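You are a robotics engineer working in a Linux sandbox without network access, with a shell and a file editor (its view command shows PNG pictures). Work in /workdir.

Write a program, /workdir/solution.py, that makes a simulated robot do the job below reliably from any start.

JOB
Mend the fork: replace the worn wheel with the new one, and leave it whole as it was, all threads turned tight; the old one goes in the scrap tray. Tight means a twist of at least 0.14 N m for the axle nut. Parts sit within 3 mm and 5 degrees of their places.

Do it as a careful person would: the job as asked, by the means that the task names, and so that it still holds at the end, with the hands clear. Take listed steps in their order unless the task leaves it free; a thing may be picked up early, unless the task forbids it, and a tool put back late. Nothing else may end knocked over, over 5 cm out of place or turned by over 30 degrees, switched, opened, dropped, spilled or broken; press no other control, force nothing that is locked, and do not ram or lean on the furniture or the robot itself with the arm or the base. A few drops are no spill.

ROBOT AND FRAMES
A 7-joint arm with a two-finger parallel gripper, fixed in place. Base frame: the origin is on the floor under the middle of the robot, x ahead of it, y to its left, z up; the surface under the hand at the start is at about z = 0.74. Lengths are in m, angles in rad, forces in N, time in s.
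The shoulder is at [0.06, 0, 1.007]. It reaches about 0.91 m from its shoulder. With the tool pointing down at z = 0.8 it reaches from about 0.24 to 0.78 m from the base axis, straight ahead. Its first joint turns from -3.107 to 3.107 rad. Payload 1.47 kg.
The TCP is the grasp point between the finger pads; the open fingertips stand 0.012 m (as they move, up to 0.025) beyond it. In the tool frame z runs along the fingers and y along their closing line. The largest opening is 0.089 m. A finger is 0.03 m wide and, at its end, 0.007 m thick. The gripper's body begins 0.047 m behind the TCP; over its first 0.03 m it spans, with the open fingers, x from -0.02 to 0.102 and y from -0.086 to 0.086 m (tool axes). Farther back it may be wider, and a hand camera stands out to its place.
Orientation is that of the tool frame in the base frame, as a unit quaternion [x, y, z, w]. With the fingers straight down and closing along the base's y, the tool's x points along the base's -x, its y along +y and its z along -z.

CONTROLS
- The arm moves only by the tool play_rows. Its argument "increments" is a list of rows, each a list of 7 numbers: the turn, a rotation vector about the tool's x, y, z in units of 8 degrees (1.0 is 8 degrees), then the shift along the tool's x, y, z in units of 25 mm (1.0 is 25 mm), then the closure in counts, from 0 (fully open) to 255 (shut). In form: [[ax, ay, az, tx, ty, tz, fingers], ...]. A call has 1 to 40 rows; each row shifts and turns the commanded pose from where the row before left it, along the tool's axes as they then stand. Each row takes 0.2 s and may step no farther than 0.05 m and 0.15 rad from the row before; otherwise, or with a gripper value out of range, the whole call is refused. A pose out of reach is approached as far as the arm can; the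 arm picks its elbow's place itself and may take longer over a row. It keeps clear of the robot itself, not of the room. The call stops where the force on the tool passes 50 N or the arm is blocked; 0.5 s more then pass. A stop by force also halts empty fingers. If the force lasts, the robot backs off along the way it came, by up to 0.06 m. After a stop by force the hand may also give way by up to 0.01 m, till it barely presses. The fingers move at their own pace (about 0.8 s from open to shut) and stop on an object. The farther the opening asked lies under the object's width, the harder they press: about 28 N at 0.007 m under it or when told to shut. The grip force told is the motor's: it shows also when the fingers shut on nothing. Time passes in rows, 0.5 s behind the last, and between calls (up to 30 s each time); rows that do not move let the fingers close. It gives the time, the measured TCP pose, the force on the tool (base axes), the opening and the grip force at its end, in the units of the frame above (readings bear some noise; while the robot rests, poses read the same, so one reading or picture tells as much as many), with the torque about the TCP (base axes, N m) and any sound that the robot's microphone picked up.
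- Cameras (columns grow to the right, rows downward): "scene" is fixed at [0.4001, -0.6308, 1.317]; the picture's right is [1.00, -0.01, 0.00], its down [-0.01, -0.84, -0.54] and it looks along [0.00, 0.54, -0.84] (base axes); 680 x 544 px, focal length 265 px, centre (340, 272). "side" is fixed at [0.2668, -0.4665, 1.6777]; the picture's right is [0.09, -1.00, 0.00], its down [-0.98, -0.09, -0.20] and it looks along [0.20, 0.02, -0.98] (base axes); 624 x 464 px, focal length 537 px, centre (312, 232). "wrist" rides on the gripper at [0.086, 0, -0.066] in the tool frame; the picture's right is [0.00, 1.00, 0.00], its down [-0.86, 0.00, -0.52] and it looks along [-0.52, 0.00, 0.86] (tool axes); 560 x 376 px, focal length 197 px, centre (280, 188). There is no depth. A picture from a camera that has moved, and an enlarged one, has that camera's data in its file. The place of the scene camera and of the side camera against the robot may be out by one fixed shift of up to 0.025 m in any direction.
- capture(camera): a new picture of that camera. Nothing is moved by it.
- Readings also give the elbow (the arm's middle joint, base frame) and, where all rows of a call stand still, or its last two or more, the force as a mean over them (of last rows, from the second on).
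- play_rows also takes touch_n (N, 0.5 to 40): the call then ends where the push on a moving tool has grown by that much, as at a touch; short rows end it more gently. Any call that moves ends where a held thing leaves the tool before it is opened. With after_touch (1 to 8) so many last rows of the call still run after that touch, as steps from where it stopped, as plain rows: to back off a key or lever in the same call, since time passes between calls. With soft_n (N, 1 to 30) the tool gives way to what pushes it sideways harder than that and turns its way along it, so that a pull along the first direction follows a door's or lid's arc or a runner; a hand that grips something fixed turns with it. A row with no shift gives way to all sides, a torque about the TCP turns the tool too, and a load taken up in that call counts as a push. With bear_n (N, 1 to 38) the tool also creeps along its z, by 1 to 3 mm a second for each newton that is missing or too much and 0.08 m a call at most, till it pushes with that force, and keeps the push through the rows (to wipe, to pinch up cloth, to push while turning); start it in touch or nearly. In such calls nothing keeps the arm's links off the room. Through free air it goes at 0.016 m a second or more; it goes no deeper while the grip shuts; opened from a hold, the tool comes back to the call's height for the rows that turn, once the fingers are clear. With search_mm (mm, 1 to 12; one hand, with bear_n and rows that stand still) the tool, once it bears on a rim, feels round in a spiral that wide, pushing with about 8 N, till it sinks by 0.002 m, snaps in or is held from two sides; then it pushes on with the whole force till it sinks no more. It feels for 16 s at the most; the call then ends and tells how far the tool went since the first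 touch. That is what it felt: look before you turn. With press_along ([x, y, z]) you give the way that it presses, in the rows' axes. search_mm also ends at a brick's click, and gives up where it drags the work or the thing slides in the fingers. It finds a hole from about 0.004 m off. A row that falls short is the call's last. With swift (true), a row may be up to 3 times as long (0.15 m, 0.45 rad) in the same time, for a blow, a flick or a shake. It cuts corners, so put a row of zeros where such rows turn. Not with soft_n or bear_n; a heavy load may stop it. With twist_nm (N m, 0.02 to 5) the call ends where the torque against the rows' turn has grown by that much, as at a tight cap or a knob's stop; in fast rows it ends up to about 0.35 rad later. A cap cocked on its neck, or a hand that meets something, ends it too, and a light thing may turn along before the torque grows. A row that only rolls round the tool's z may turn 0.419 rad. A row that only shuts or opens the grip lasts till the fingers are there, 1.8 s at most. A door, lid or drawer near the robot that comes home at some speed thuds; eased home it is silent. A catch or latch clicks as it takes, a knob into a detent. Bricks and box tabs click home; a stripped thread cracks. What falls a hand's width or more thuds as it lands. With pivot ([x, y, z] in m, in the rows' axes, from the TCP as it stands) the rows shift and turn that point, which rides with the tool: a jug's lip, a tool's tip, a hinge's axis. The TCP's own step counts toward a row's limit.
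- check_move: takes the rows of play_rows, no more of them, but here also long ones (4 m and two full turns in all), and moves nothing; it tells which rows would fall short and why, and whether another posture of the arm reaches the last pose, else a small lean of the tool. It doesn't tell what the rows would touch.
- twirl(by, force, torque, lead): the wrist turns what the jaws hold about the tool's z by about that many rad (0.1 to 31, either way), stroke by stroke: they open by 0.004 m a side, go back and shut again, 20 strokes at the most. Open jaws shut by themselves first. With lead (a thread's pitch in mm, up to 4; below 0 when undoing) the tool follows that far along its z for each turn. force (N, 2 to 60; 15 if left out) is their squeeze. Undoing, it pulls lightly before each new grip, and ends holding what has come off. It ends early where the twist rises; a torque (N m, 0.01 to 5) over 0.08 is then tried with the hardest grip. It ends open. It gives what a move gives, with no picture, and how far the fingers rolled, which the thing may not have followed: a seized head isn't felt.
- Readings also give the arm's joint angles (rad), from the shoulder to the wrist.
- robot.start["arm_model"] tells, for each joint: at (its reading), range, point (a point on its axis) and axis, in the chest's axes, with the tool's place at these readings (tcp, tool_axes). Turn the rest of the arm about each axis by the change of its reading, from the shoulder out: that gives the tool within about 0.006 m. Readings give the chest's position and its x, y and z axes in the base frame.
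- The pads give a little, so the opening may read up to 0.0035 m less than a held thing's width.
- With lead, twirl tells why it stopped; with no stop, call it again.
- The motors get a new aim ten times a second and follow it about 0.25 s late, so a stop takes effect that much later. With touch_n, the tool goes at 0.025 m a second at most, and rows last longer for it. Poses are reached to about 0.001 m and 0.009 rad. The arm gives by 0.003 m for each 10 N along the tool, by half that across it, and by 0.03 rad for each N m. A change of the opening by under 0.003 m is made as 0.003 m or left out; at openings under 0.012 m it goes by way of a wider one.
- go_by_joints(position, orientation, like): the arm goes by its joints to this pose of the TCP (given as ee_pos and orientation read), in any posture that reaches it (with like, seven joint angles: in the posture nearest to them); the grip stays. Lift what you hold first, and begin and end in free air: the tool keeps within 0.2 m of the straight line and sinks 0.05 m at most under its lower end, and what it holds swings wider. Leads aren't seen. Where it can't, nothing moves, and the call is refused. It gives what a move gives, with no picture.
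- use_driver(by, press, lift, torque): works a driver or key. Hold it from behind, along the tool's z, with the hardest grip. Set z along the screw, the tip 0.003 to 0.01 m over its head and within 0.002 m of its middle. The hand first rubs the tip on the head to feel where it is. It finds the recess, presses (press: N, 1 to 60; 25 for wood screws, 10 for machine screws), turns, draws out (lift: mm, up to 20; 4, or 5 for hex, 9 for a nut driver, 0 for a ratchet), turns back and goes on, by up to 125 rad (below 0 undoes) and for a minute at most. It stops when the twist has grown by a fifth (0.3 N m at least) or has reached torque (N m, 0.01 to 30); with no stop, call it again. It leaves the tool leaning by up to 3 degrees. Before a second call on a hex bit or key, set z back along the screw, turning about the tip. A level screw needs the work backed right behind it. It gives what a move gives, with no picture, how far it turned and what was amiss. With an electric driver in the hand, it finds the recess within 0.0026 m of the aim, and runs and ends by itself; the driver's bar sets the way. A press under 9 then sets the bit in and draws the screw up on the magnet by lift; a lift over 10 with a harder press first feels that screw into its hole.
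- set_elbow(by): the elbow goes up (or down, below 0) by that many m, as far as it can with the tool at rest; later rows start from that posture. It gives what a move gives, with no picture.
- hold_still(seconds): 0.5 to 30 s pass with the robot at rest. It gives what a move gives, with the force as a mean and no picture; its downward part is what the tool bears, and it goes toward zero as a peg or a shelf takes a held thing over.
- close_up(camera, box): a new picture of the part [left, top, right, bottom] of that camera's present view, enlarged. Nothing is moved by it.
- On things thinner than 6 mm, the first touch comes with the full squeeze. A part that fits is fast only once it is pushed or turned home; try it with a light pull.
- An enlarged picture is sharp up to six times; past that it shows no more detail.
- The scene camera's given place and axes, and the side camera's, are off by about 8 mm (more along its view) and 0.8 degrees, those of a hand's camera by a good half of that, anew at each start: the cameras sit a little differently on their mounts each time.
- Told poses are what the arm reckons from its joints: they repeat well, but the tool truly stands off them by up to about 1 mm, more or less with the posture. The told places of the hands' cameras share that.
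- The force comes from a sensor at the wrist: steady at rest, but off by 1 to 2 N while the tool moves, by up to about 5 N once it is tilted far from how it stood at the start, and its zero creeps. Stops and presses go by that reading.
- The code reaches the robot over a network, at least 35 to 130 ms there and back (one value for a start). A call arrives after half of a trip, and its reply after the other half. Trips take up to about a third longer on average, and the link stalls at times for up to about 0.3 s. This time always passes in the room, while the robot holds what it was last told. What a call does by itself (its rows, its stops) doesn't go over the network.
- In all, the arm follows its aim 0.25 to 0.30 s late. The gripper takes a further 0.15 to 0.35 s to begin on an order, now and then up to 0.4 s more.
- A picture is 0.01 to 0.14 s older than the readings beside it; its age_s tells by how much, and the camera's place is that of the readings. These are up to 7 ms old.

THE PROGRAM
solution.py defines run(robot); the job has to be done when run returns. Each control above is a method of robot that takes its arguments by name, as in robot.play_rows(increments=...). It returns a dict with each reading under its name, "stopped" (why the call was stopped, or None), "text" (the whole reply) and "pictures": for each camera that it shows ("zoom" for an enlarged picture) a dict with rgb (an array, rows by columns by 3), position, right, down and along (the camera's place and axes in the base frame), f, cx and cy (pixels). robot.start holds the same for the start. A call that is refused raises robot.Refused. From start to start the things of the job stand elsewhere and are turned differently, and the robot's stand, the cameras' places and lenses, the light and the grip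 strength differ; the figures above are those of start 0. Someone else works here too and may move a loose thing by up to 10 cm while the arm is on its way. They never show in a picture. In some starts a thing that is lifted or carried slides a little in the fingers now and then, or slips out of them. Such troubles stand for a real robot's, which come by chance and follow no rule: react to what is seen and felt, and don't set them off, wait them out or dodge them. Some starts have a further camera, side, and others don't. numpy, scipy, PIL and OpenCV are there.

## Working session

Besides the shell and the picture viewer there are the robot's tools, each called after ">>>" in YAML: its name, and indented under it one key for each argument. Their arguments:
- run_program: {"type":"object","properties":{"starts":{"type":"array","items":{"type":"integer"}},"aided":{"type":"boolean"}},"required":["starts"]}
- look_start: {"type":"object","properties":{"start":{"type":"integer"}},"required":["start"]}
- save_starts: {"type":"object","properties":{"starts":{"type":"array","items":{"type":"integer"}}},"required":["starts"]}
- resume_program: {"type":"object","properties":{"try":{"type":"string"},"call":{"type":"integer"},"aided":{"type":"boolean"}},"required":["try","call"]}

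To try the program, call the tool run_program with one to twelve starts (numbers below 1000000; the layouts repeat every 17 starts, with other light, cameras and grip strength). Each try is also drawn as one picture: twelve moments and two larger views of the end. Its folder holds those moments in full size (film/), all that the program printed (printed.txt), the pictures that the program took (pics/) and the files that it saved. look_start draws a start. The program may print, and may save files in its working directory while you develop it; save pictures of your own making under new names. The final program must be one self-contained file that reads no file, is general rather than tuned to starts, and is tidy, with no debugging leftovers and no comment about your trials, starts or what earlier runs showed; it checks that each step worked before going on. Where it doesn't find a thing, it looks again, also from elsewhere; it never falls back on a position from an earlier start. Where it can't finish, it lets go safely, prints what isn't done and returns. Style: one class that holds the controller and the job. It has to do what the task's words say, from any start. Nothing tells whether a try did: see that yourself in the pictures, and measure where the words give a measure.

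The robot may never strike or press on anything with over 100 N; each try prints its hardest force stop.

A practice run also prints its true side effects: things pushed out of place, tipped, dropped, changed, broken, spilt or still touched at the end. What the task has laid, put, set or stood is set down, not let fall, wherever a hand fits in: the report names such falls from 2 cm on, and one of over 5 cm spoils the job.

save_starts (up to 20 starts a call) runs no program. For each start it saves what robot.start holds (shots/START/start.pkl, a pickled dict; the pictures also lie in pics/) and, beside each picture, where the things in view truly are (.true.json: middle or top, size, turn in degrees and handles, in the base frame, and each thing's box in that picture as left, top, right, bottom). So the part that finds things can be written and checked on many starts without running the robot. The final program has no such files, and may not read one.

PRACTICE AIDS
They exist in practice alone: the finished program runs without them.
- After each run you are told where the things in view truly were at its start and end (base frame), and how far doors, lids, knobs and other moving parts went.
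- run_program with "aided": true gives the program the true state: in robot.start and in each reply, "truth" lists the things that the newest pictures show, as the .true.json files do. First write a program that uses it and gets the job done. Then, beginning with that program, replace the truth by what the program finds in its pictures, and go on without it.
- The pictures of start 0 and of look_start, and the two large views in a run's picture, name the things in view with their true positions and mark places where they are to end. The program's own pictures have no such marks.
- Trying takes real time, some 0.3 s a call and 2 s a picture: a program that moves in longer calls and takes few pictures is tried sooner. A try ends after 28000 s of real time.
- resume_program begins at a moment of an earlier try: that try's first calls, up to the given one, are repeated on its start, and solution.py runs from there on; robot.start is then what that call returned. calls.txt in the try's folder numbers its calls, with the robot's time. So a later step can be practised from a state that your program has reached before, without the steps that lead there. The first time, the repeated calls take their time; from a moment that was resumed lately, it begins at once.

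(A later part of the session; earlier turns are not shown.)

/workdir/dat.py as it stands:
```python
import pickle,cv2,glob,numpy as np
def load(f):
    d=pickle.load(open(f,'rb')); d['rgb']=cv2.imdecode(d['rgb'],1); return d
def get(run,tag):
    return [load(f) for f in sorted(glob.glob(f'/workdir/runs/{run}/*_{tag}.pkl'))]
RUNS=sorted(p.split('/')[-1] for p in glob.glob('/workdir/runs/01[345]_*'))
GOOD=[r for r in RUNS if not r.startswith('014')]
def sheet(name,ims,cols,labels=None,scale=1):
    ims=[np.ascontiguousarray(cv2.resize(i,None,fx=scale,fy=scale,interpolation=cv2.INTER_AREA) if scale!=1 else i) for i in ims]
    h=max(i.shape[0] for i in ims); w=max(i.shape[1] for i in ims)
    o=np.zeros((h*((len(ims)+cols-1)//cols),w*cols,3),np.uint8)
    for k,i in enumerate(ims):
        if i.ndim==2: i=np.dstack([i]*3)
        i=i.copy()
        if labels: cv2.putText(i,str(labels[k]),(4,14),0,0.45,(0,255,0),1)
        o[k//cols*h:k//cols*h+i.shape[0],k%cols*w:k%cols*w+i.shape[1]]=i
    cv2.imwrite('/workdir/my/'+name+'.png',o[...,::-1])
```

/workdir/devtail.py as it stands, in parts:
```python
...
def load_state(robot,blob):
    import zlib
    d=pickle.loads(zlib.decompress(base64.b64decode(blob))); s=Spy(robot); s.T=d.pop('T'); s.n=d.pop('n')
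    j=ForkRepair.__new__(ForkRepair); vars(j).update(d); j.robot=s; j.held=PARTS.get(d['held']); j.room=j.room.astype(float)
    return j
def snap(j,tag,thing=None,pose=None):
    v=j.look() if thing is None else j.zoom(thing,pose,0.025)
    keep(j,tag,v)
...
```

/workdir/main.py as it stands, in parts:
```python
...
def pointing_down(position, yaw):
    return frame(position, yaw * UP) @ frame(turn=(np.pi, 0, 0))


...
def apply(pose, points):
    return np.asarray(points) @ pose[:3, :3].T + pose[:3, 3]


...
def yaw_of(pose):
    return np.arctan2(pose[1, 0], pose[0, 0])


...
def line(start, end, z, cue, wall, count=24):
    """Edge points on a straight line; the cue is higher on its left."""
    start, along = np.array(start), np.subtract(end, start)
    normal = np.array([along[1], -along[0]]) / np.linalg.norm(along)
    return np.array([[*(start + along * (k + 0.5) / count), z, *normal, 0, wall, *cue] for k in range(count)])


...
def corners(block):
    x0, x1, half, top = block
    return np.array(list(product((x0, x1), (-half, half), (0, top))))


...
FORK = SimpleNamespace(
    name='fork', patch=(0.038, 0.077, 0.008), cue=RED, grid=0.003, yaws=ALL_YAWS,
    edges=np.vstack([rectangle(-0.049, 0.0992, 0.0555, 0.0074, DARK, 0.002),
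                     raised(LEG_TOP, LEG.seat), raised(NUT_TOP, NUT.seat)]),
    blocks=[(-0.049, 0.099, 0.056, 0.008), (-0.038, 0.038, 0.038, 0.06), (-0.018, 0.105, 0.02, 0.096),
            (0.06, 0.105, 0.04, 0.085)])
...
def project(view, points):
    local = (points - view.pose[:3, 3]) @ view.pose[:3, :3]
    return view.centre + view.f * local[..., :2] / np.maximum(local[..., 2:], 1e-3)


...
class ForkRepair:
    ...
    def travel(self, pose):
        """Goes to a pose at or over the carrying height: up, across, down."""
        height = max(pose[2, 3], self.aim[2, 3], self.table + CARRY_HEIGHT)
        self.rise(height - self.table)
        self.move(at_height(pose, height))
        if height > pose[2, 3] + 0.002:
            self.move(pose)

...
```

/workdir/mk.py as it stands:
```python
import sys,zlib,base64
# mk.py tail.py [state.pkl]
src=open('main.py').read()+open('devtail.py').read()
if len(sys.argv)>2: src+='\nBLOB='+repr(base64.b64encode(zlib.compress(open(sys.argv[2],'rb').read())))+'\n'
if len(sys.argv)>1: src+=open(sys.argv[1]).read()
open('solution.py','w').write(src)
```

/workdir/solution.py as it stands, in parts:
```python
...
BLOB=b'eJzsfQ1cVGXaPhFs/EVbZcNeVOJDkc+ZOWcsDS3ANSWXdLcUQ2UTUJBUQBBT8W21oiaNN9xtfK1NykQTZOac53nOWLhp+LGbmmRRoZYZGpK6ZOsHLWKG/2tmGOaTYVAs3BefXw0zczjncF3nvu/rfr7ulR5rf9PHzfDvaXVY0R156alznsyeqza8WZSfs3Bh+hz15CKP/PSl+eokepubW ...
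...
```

```bash
cd /workdir && grep -v "^  measure\|inhand" runs/019_start0/log.txt | cut -c1-250; ls runs/019_start0/*.pkl | wc -l
```

```text
grip axle nut d 0.0005 True 0.0258 [0.3, 0.2, 0.1]
 lean True [  -6.1  -12.7  -55.9  158.4  100.4   46.3 -151.8] [0.0201, -0.039, 1.299] [0.0, 0.0, -1.0] 0.0258
 down False 0.0240999999999999 [ -12.7   31.   -48.6  154.   120.3   83.5 -163.9] [0.2282, -0.0779, 1.2399]
 back [-42.3 -10.4  -0.1 141.8   0.   48.5 -41.9]
axl1 pred [ 396.5 -258.5  754.5] 89.9998043676283 {'name': 'axle nut', 'centre': [0.395, -0.261, 0.753], 'size': [0.026, 0.026, 0.013], 'yaw': -91.0, 'tilt': 90, 'foot_top_z': [0.735, 0.771]}
grip axle nut d 0.004 True 0.0258 [0.0, 0.7, 0.1]
 lean True [ -11.   -11.6  -51.1  158.4  100.4   47.6 -151.2] [0.026, -0.035, 1.3011] [0.2, 0.3, -0.6] 0.0258
 down False 0.02429999999999999 [ -17.3   28.3  -44.5  153.6  118.8   79.9 -164.9] [0.2129, -0.0861, 1.247]
 back [-43.7 -10.3   1.2 141.5   0.4  48.7 -42.3]
axl2 pred [ 391.1 -259.3  757.4] 179.99933145271123 {'name': 'axle nut', 'centre': [0.393, -0.258, 0.747], 'size': [0.026, 0.026, 0.013], 'yaw': -33.0, 'tilt': 180, 'foot_top_z': [0.74, 0.753]}
grip fork leg d -0.0030000000000000096 True 0.0796 [1.2, 0.1, 2.2]
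 lean True [ -38.1    9.   -40.3  142.    90.7   68.1 -145.9] [0.106, -0.079, 1.29] [0.1, 0.3, -1.1] 0.0796
 down False 0.028799999999999937 [ -44.3   32.6  -34.   137.   103.1   79.1 -160.2] [0.179, -0.1572, 1.2311]
 back [-32.7   0.4 -24.  130.    0.1  49.6 -56.3]
for1 pred [ 348.8 -368.5  760.3] 89.99952641127035 {'name': 'red fork leg', 'centre': [0.348, -0.368, 0.758], 'size': [0.08, 0.036, 0.01], 'yaw': -90.0, 'tilt': 90, 'foot_top_z': [0.74, 0.776]}
    stop 182 play_rows 5 stopped in row 5: the force on the tool changed by as much as was asked; the commanded pose now lies on the ro [0.3636, -0.3679, 0.7953] [1.7, 0.0, 0.9]
grip fork leg d 0.008 False 0.0721 [2.4, 0.3, 1.7]
 lean True [ -37.8    9.4  -40.8  141.7   90.4   68.5 -145.7] [0.108, -0.0801, 1.2901] [0.4, 0.4, 0.0] 0.0721
 down False 0.04689999999999994 [ -42.8   28.9  -35.7  138.1  101.1   77.8 -158. ] [0.17, -0.1441, 1.2429]
 back [-32.5   0.4 -24.2 129.8   0.3  49.9 -56.6]
for2 pred [ 366.9 -368.6  770.2] 179.99954885757106 {'name': 'red fork leg', 'centre': [0.348, -0.369, 0.758], 'size': [0.08, 0.036, 0.01], 'yaw': -86.0, 'tilt': 90, 'foot_top_z': [0.74, 0.776]}
grip new wheel d 0.005499999999999998 True 0.0755 [0.1, 0.9, 0.4]
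 lean True [ -11.5    1.7  -33.2  148.3  119.7   47.4 -150.7] [0.1062, -0.039, 1.2988] [0.3, 0.4, -2.0] 0.0755
 down False 0.04299999999999993 [ -12.1   24.6  -33.6  145.8  130.8   66.6 -159.5] [0.2121, -0.0621, 1.2551]
 back [-15.9   3.1 -17.5 126.8   1.3  50.  -33.6]
new1 pred [ 477.2 -249.9  779.2] 89.99971487548821 {'name': 'new wheel', 'centre': [0.476, -0.25, 0.778], 'size': [0.076, 0.076, 0.035], 'yaw': -90.0, 'tilt': 90, 'foot_top_z': [0.732, 0.824]}
grip new wheel d 0.008 True 0.0755 [0.4, 0.5, 0.7]
 lean True [ -15.     1.9  -29.9  148.1  119.4   47.7 -150.8] [0.1061, -0.0389, 1.2981] [0.4, 0.1, -2.0] 0.0755
 down False 0.028799999999999937 [ -15.9   27.2  -29.9  144.6  131.2   67.6 -161.3] [0.22, -0.073, 1.247]
 back [-18.1   3.5 -15.1 126.2   1.2  50.6 -33.4]
new2 pred [ 480.9 -250.4  759.4] 179.9996376346868 {'name': 'new wheel', 'centre': [0.48, -0.25, 0.757], 'size': [0.076, 0.076, 0.035], 'yaw': -75.0, 'tilt': 180, 'foot_top_z': [0.74, 0.775]}
    stop 278 play_rows 5 stopped in row 9: the force on the tool changed by as much as was asked; the commanded pose now lies on the ro [0.4346, -0.5812, 0.7732] [0.4, 0.4, 0.8]
    stop 288 play_rows 5 stopped in row 9: the force on the tool changed by as much as was asked; the commanded pose now lies on the ro [0.4351, -0.5808, 0.773] [0.6, -0.2, 0.8]
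    stop 298 play_rows 5 stopped in row 9: the force on the tool changed by as much as was asked; the commanded pose now lies on the ro [0.435, -0.5811, 0.7725] [0.4, 0.4, 0.8]
    stop 308 play_rows 5 stopped in row 9: the force on the tool changed by as much as was asked; the commanded pose now lies on the ro [0.434, -0.5811, 0.7726] [0.2, 0.8, 1.0]
  parking_spot 322 [-110. -120.    0.] y0.0 t0.0
    stop 325 play_rows 5 stopped in row 21: the force on the tool changed by as much as was asked; the commanded pose now lies on the r [0.3497, -0.2593, 0.7754] [0.1, 0.5, -0.3]
  lower 327 13.5 off [ 0.5 -0.9] [0.5, 0.5, 0.5]
  parking_spot 327 [ 100. -150.   -0.] y0.0 t0.0
  lower 333 0.9 off [-0.3 -0.1] [0.4, 0.1, 0.5]
    stop 343 play_rows 5 stopped in row 6: the force on the tool changed by as much as was asked; the commanded pose now lies on the ro [0.3329, -0.4696, 0.7873] [0.3, 0.4, 0.7]
grip worn wheel d 0.005999999999999998 False 0.068 [0.3, 0.5, 0.7]
 lean True [ -57.3   23.4  -27.3  121.9   87.3   74.7 -140.4] [0.126, -0.147, 1.257] [0.6, 0.0, 0.3] 0.068
 down False 0.04609999999999992 [ -58.8   37.8  -25.7  118.4   94.8   77.5 -150.4] [0.1531, -0.197, 1.209]
 back [-26.5  18.8 -40.6 111.3  14.8  55.1 -73.7]
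wor1 pred [ 347.5 -468.4  771.4] 89.9994185674798 {'name': 'worn wheel', 'centre': [0.319, -0.469, 0.757], 'size': [0.076, 0.076, 0.035], 'yaw': -63.0, 'tilt': 0, 'foot_top_z': [0.74, 0.775]}
    stop 372 play_rows 5 stopped in row 7: the force on the tool changed by as much as was asked; the commanded pose now lies on the ro [0.3369, -0.4687, 0.7868] [-0.5, 0.4, 1.4]
grip worn wheel d 0.008 False 0.068 [-0.7, 0.3, 2.0]
 lean True [ -59.    22.9  -25.4  122.1   87.1   73.9 -140.1] [0.1221, -0.147, 1.258] [0.2, 0.2, 0.4] 0.068
 down False 0.0462999999999999 [ -60.5   37.3  -23.7  118.5   94.4   76.4 -150.3] [0.1479, -0.1979, 1.2111]
 back [-28.9  18.2 -37.8 111.3  13.6  54.9 -72.5]
wor2 pred [ 349.8 -469.5  767.5] 179.99933170898518 {'name': 'worn wheel', 'centre': [0.319, -0.469, 0.757], 'size': [0.076, 0.076, 0.035], 'yaw': -63.0, 'tilt': 0, 'foot_top_z': [0.74, 0.775]}
68
```

```bash
cd /workdir && cat > kv.py <<'E'
import pickle,cv2,glob,numpy as np
from types import SimpleNamespace
def kload(f):
    d=pickle.load(open(f,'rb')); d['image']=(cv2.imdecode(d['image'],1)/170).astype(np.float32); d['file']=f
    return SimpleNamespace(**d)
def kget(pat): return [kload(f) for f in sorted(glob.glob('/workdir/runs/'+pat))]
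def show(v): return (255*np.clip(v.image/1.25,0,1)**0.8).astype(np.uint8)
E
python - <<'E'
from kv import *
from dat import sheet
vs=[v for v in kget('019_start0/*_z.pkl') if 'held' not in v.file]
sheet('m',[show(v) for v in vs],4,[v.file.split('/')[-1] for v in vs],0.5)
vs=kget('019_start0/*_scene.pkl')
sheet('m2',[show(v)[150:480,200:560] for v in vs],4,[v.file.split('/')[-1] for v in vs],0.9)
E
```

```text
(no output)
```

View /workdir/my/m.png

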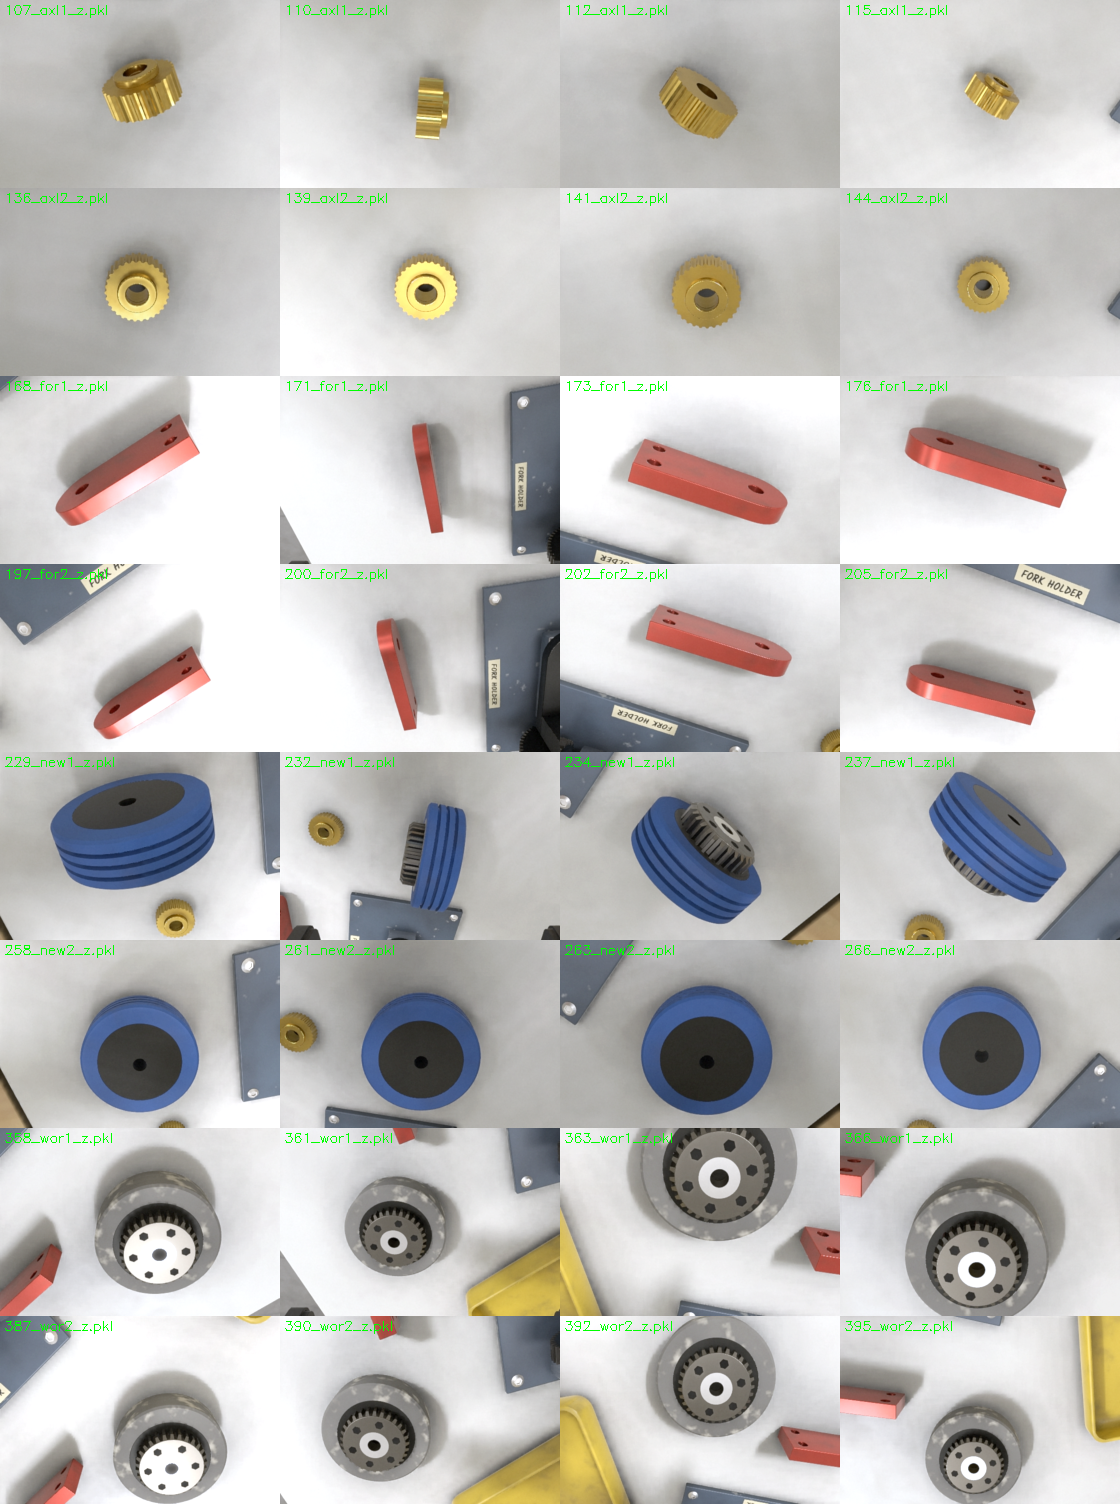

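View /workdir/my/m2.png

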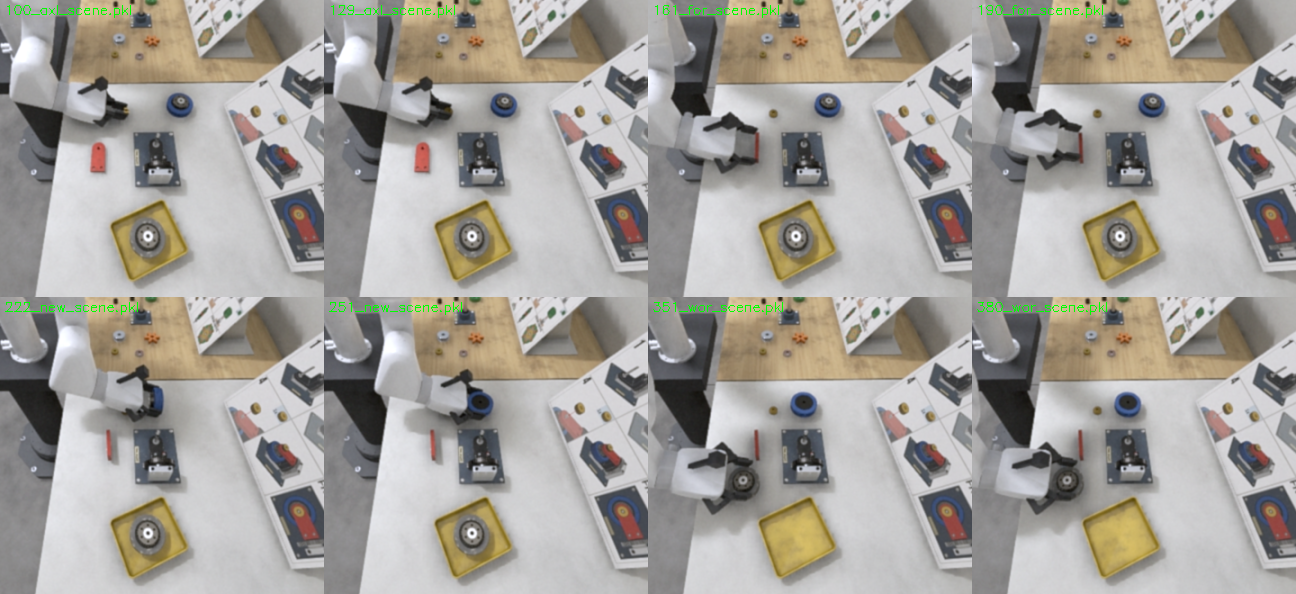

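```bash
cd /workdir && python - <<'E'
from kv import *
from dat import sheet
vs=[kget(f'019_start0/{n}_*_z.pkl')[0] for n in (168,173,176,110,232,136)]
def crop(v,k):
    im=show(v); m=(im[...,0].astype(int)>1.5*im[...,2]) if k!=4 else (im[...,2].astype(int)>1.5*im[...,0])
    m[:, :100]=0; y,x=np.nonzero(m); cx,cy=int(np.median(x)),int(np.median(y)); r=(160,160,160,80,160,80)[k]
    im=cv2.copyMakeBorder(im,200,200,200,200,0)[cy+200-r*3//4:cy+200+r*3//4,cx+200-r:cx+200+r]
    return cv2.resize(im,(480,360),interpolation=cv2.INTER_CUBIC)
sheet('m',[crop(v,k) for k,v in enumerate(vs)],3,[v.file.split('/')[-1] for v in vs],1)
E
```

```text
(no output)
```

View /workdir/my/m.png

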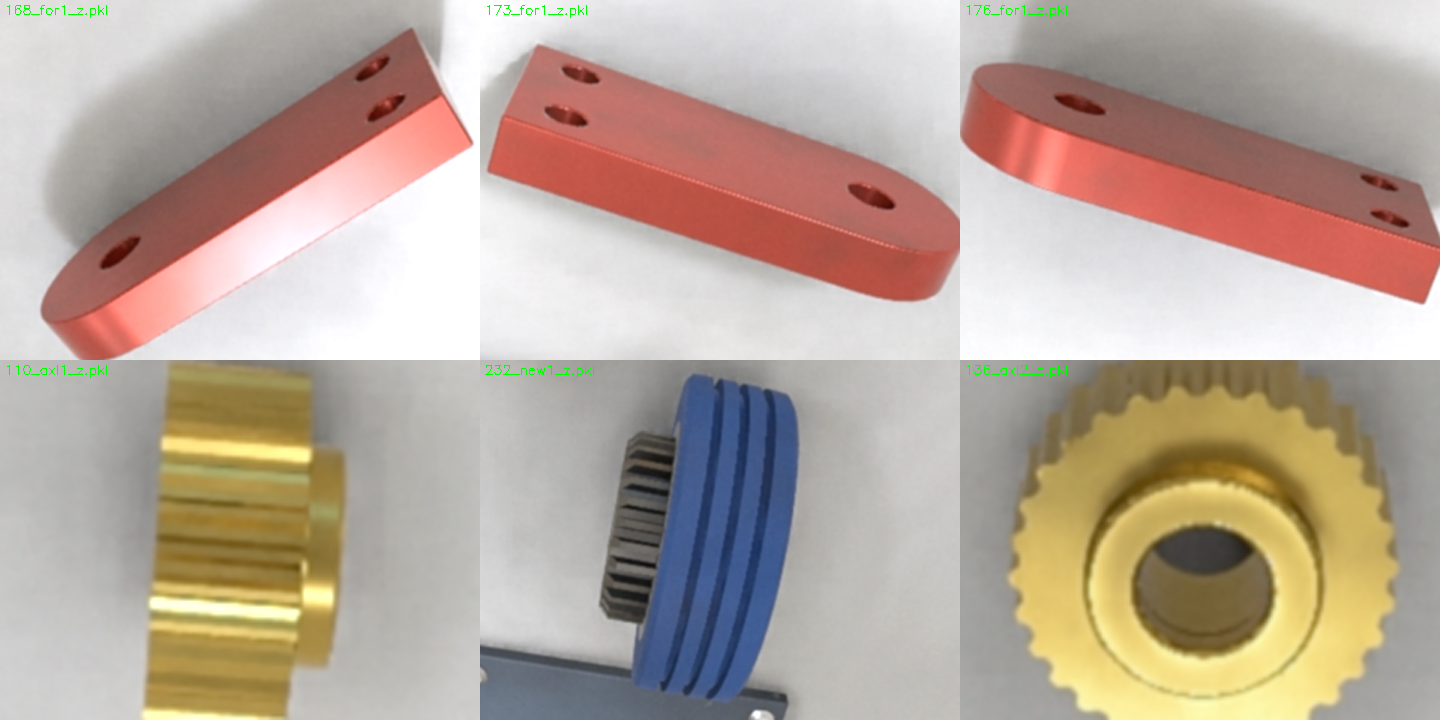

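```bash
cd /workdir && cat > exp4.py <<'E'

def run(robot):
    j=load_state(robot,BLOB)
    for k,(place,yaw) in enumerate((((0.03,-0.02,0.15),np.pi*1.5),((0.03,0.0,0.15),np.pi),((0.04,0.0,0.15),0.2),((0.04,-0.09,0.15),np.pi*1.5))):
        j.travel(pointing_down(apply(j.fork,place),yaw_of(j.fork)+yaw)); snap(j,'jig',FORK,j.fork)
E
python mk.py exp4.py runs/018_start0/state_85.pkl
```

```text
(no output)
```

>>> resume_program:
  try: "018_start0"
  call: 85

```text
start 0: the program ran to its end; ended at 414 s after 9 calls; force stops 0; side effects: none; picture: runs/020_start0/film.png
truly, at the start (base frame, m): new wheel middle [0.554, -0.235, 0.757], turned -13.0 degrees; red fork leg middle [0.47, -0.392, 0.812], turned -90.0 degrees; axle nut middle [0.47, -0.37, 0.824], turned -90.0 degrees; worn wheel middle [0.47, -0.37, 0.789], turned -90.0 degrees; scrap tray top [0.435, -0.581, 0.744], turned -68.0 degrees; scrap tray middle [0.435, -0.581, 0.754], turned -68.0 degrees
truly, at the end (base frame, m): new wheel middle [0.554, -0.235, 0.757], turned -13.0 degrees; red fork leg middle [0.32, -0.391, 0.745], turned -90.0 degrees; axle nut middle [0.441, -0.259, 0.747], turned -139.0 degrees; worn wheel middle [0.435, -0.581, 0.761], turned 147.0 degrees; scrap tray top [0.436, -0.581, 0.744], turned -68.0 degrees; scrap tray middle [0.436, -0.581, 0.754], turned -68.0 degrees; shaft nut middle [0.36, -0.015, 0.747], turned -90.0 degrees; fork leaflet middle [0.803, -0.428, 0.873], turned -85.0 degrees; roller bearing middle [0.445, -0.02, 0.744], turned 71.0 degrees
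```

```bash
cd /workdir && cat > t5.py <<'E'
from kv import *
from dat import sheet
import main as M, sys, itertools
vs=kget('020_start0/*_jig.pkl')
B=[(-0.049, 0.099, 0.056, 0.008), (-0.018, 0.062, 0.018, 0.031),(-0.005,0.005,0.005,0.0862),(0.044,0.07,0.018,0.067),(0.07,0.08,0.04,0.09),(0.08,0.098,0.024,0.096)]
ims=[]
for v in vs:
    im=cv2.resize(show(v),None,fx=1.3,fy=1.3)
    for b in B:
        c=M.corners(b); p=(M.project(v,M.apply(v.fork,c))+0.5)*1.3
        for i,k in itertools.combinations(range(8),2):
            if np.sum(c[i]!=c[k])==1 and max(c[i,2],c[k,2])>0: cv2.line(im,tuple(map(int,p[i])),tuple(map(int,p[k])),(0,255,0),1)
    ims.append(im)
sheet('m',ims,2)
E
python t5.py
```

```text
(no output)
```

View /workdir/my/m.png

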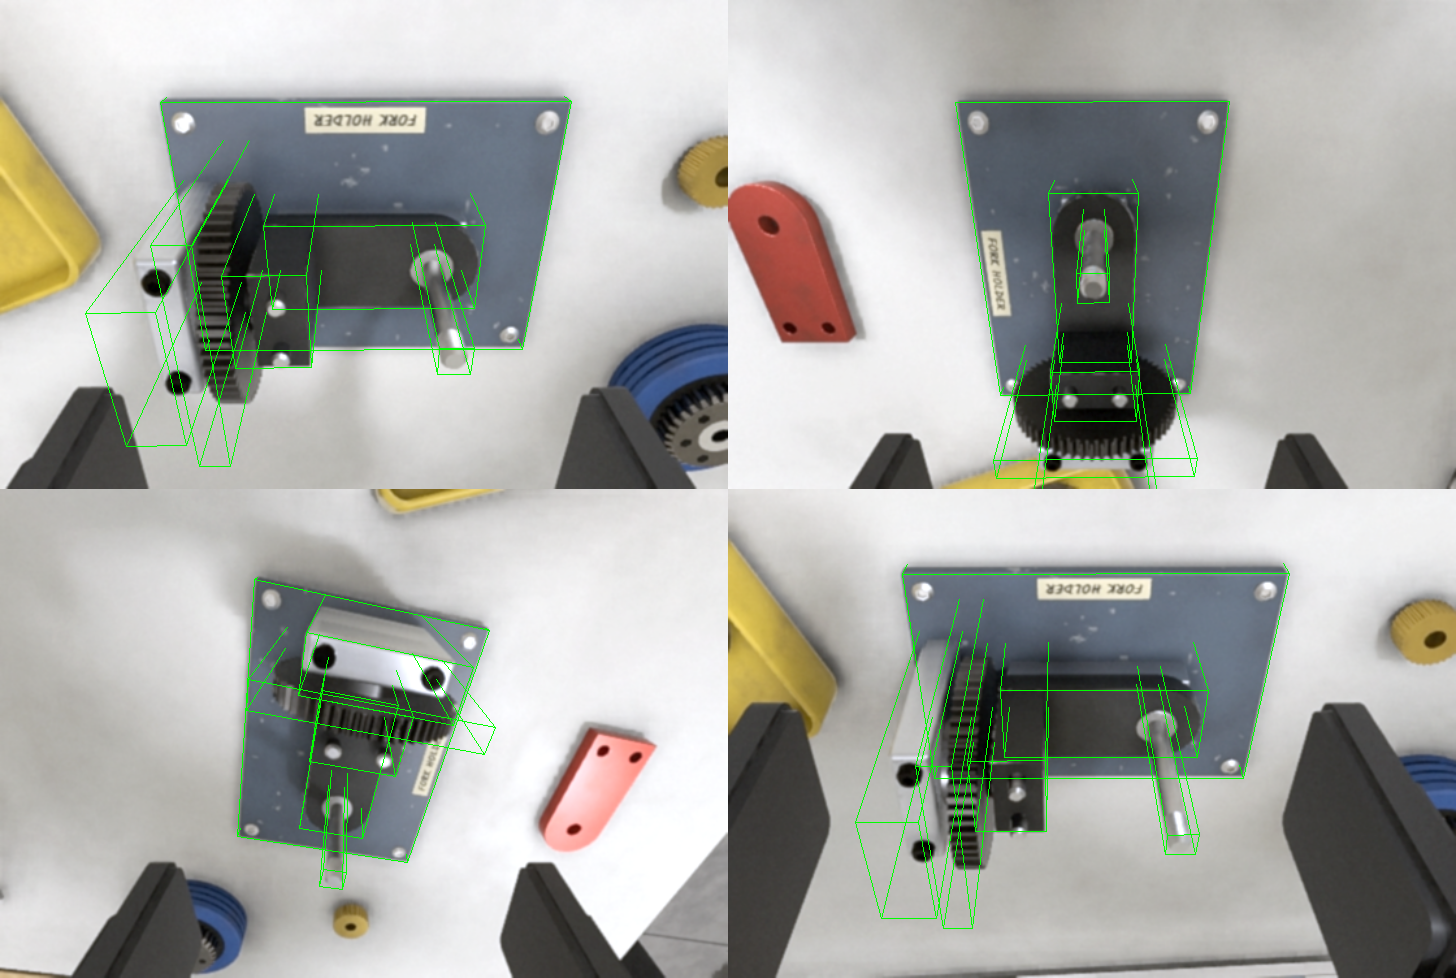

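```bash
cd /workdir && sed -i 's/^B=.*/B=[(-0.049, 0.099, 0.056, 0.008), (-0.018, 0.062, 0.018, 0.031),(-0.005,0.005,0.005,0.0862),(0.044,0.066,0.018,0.067),(0.066,0.075,0.034,0.083),(0.079,0.095,0.022,0.075)]/' t5.py && sed -i "s/^sheet('m',ims,2)/sheet('m',[i[60:470,50:600] for i in ims],2)/" t5.py && python t5.py
```

```text
(no output)
```

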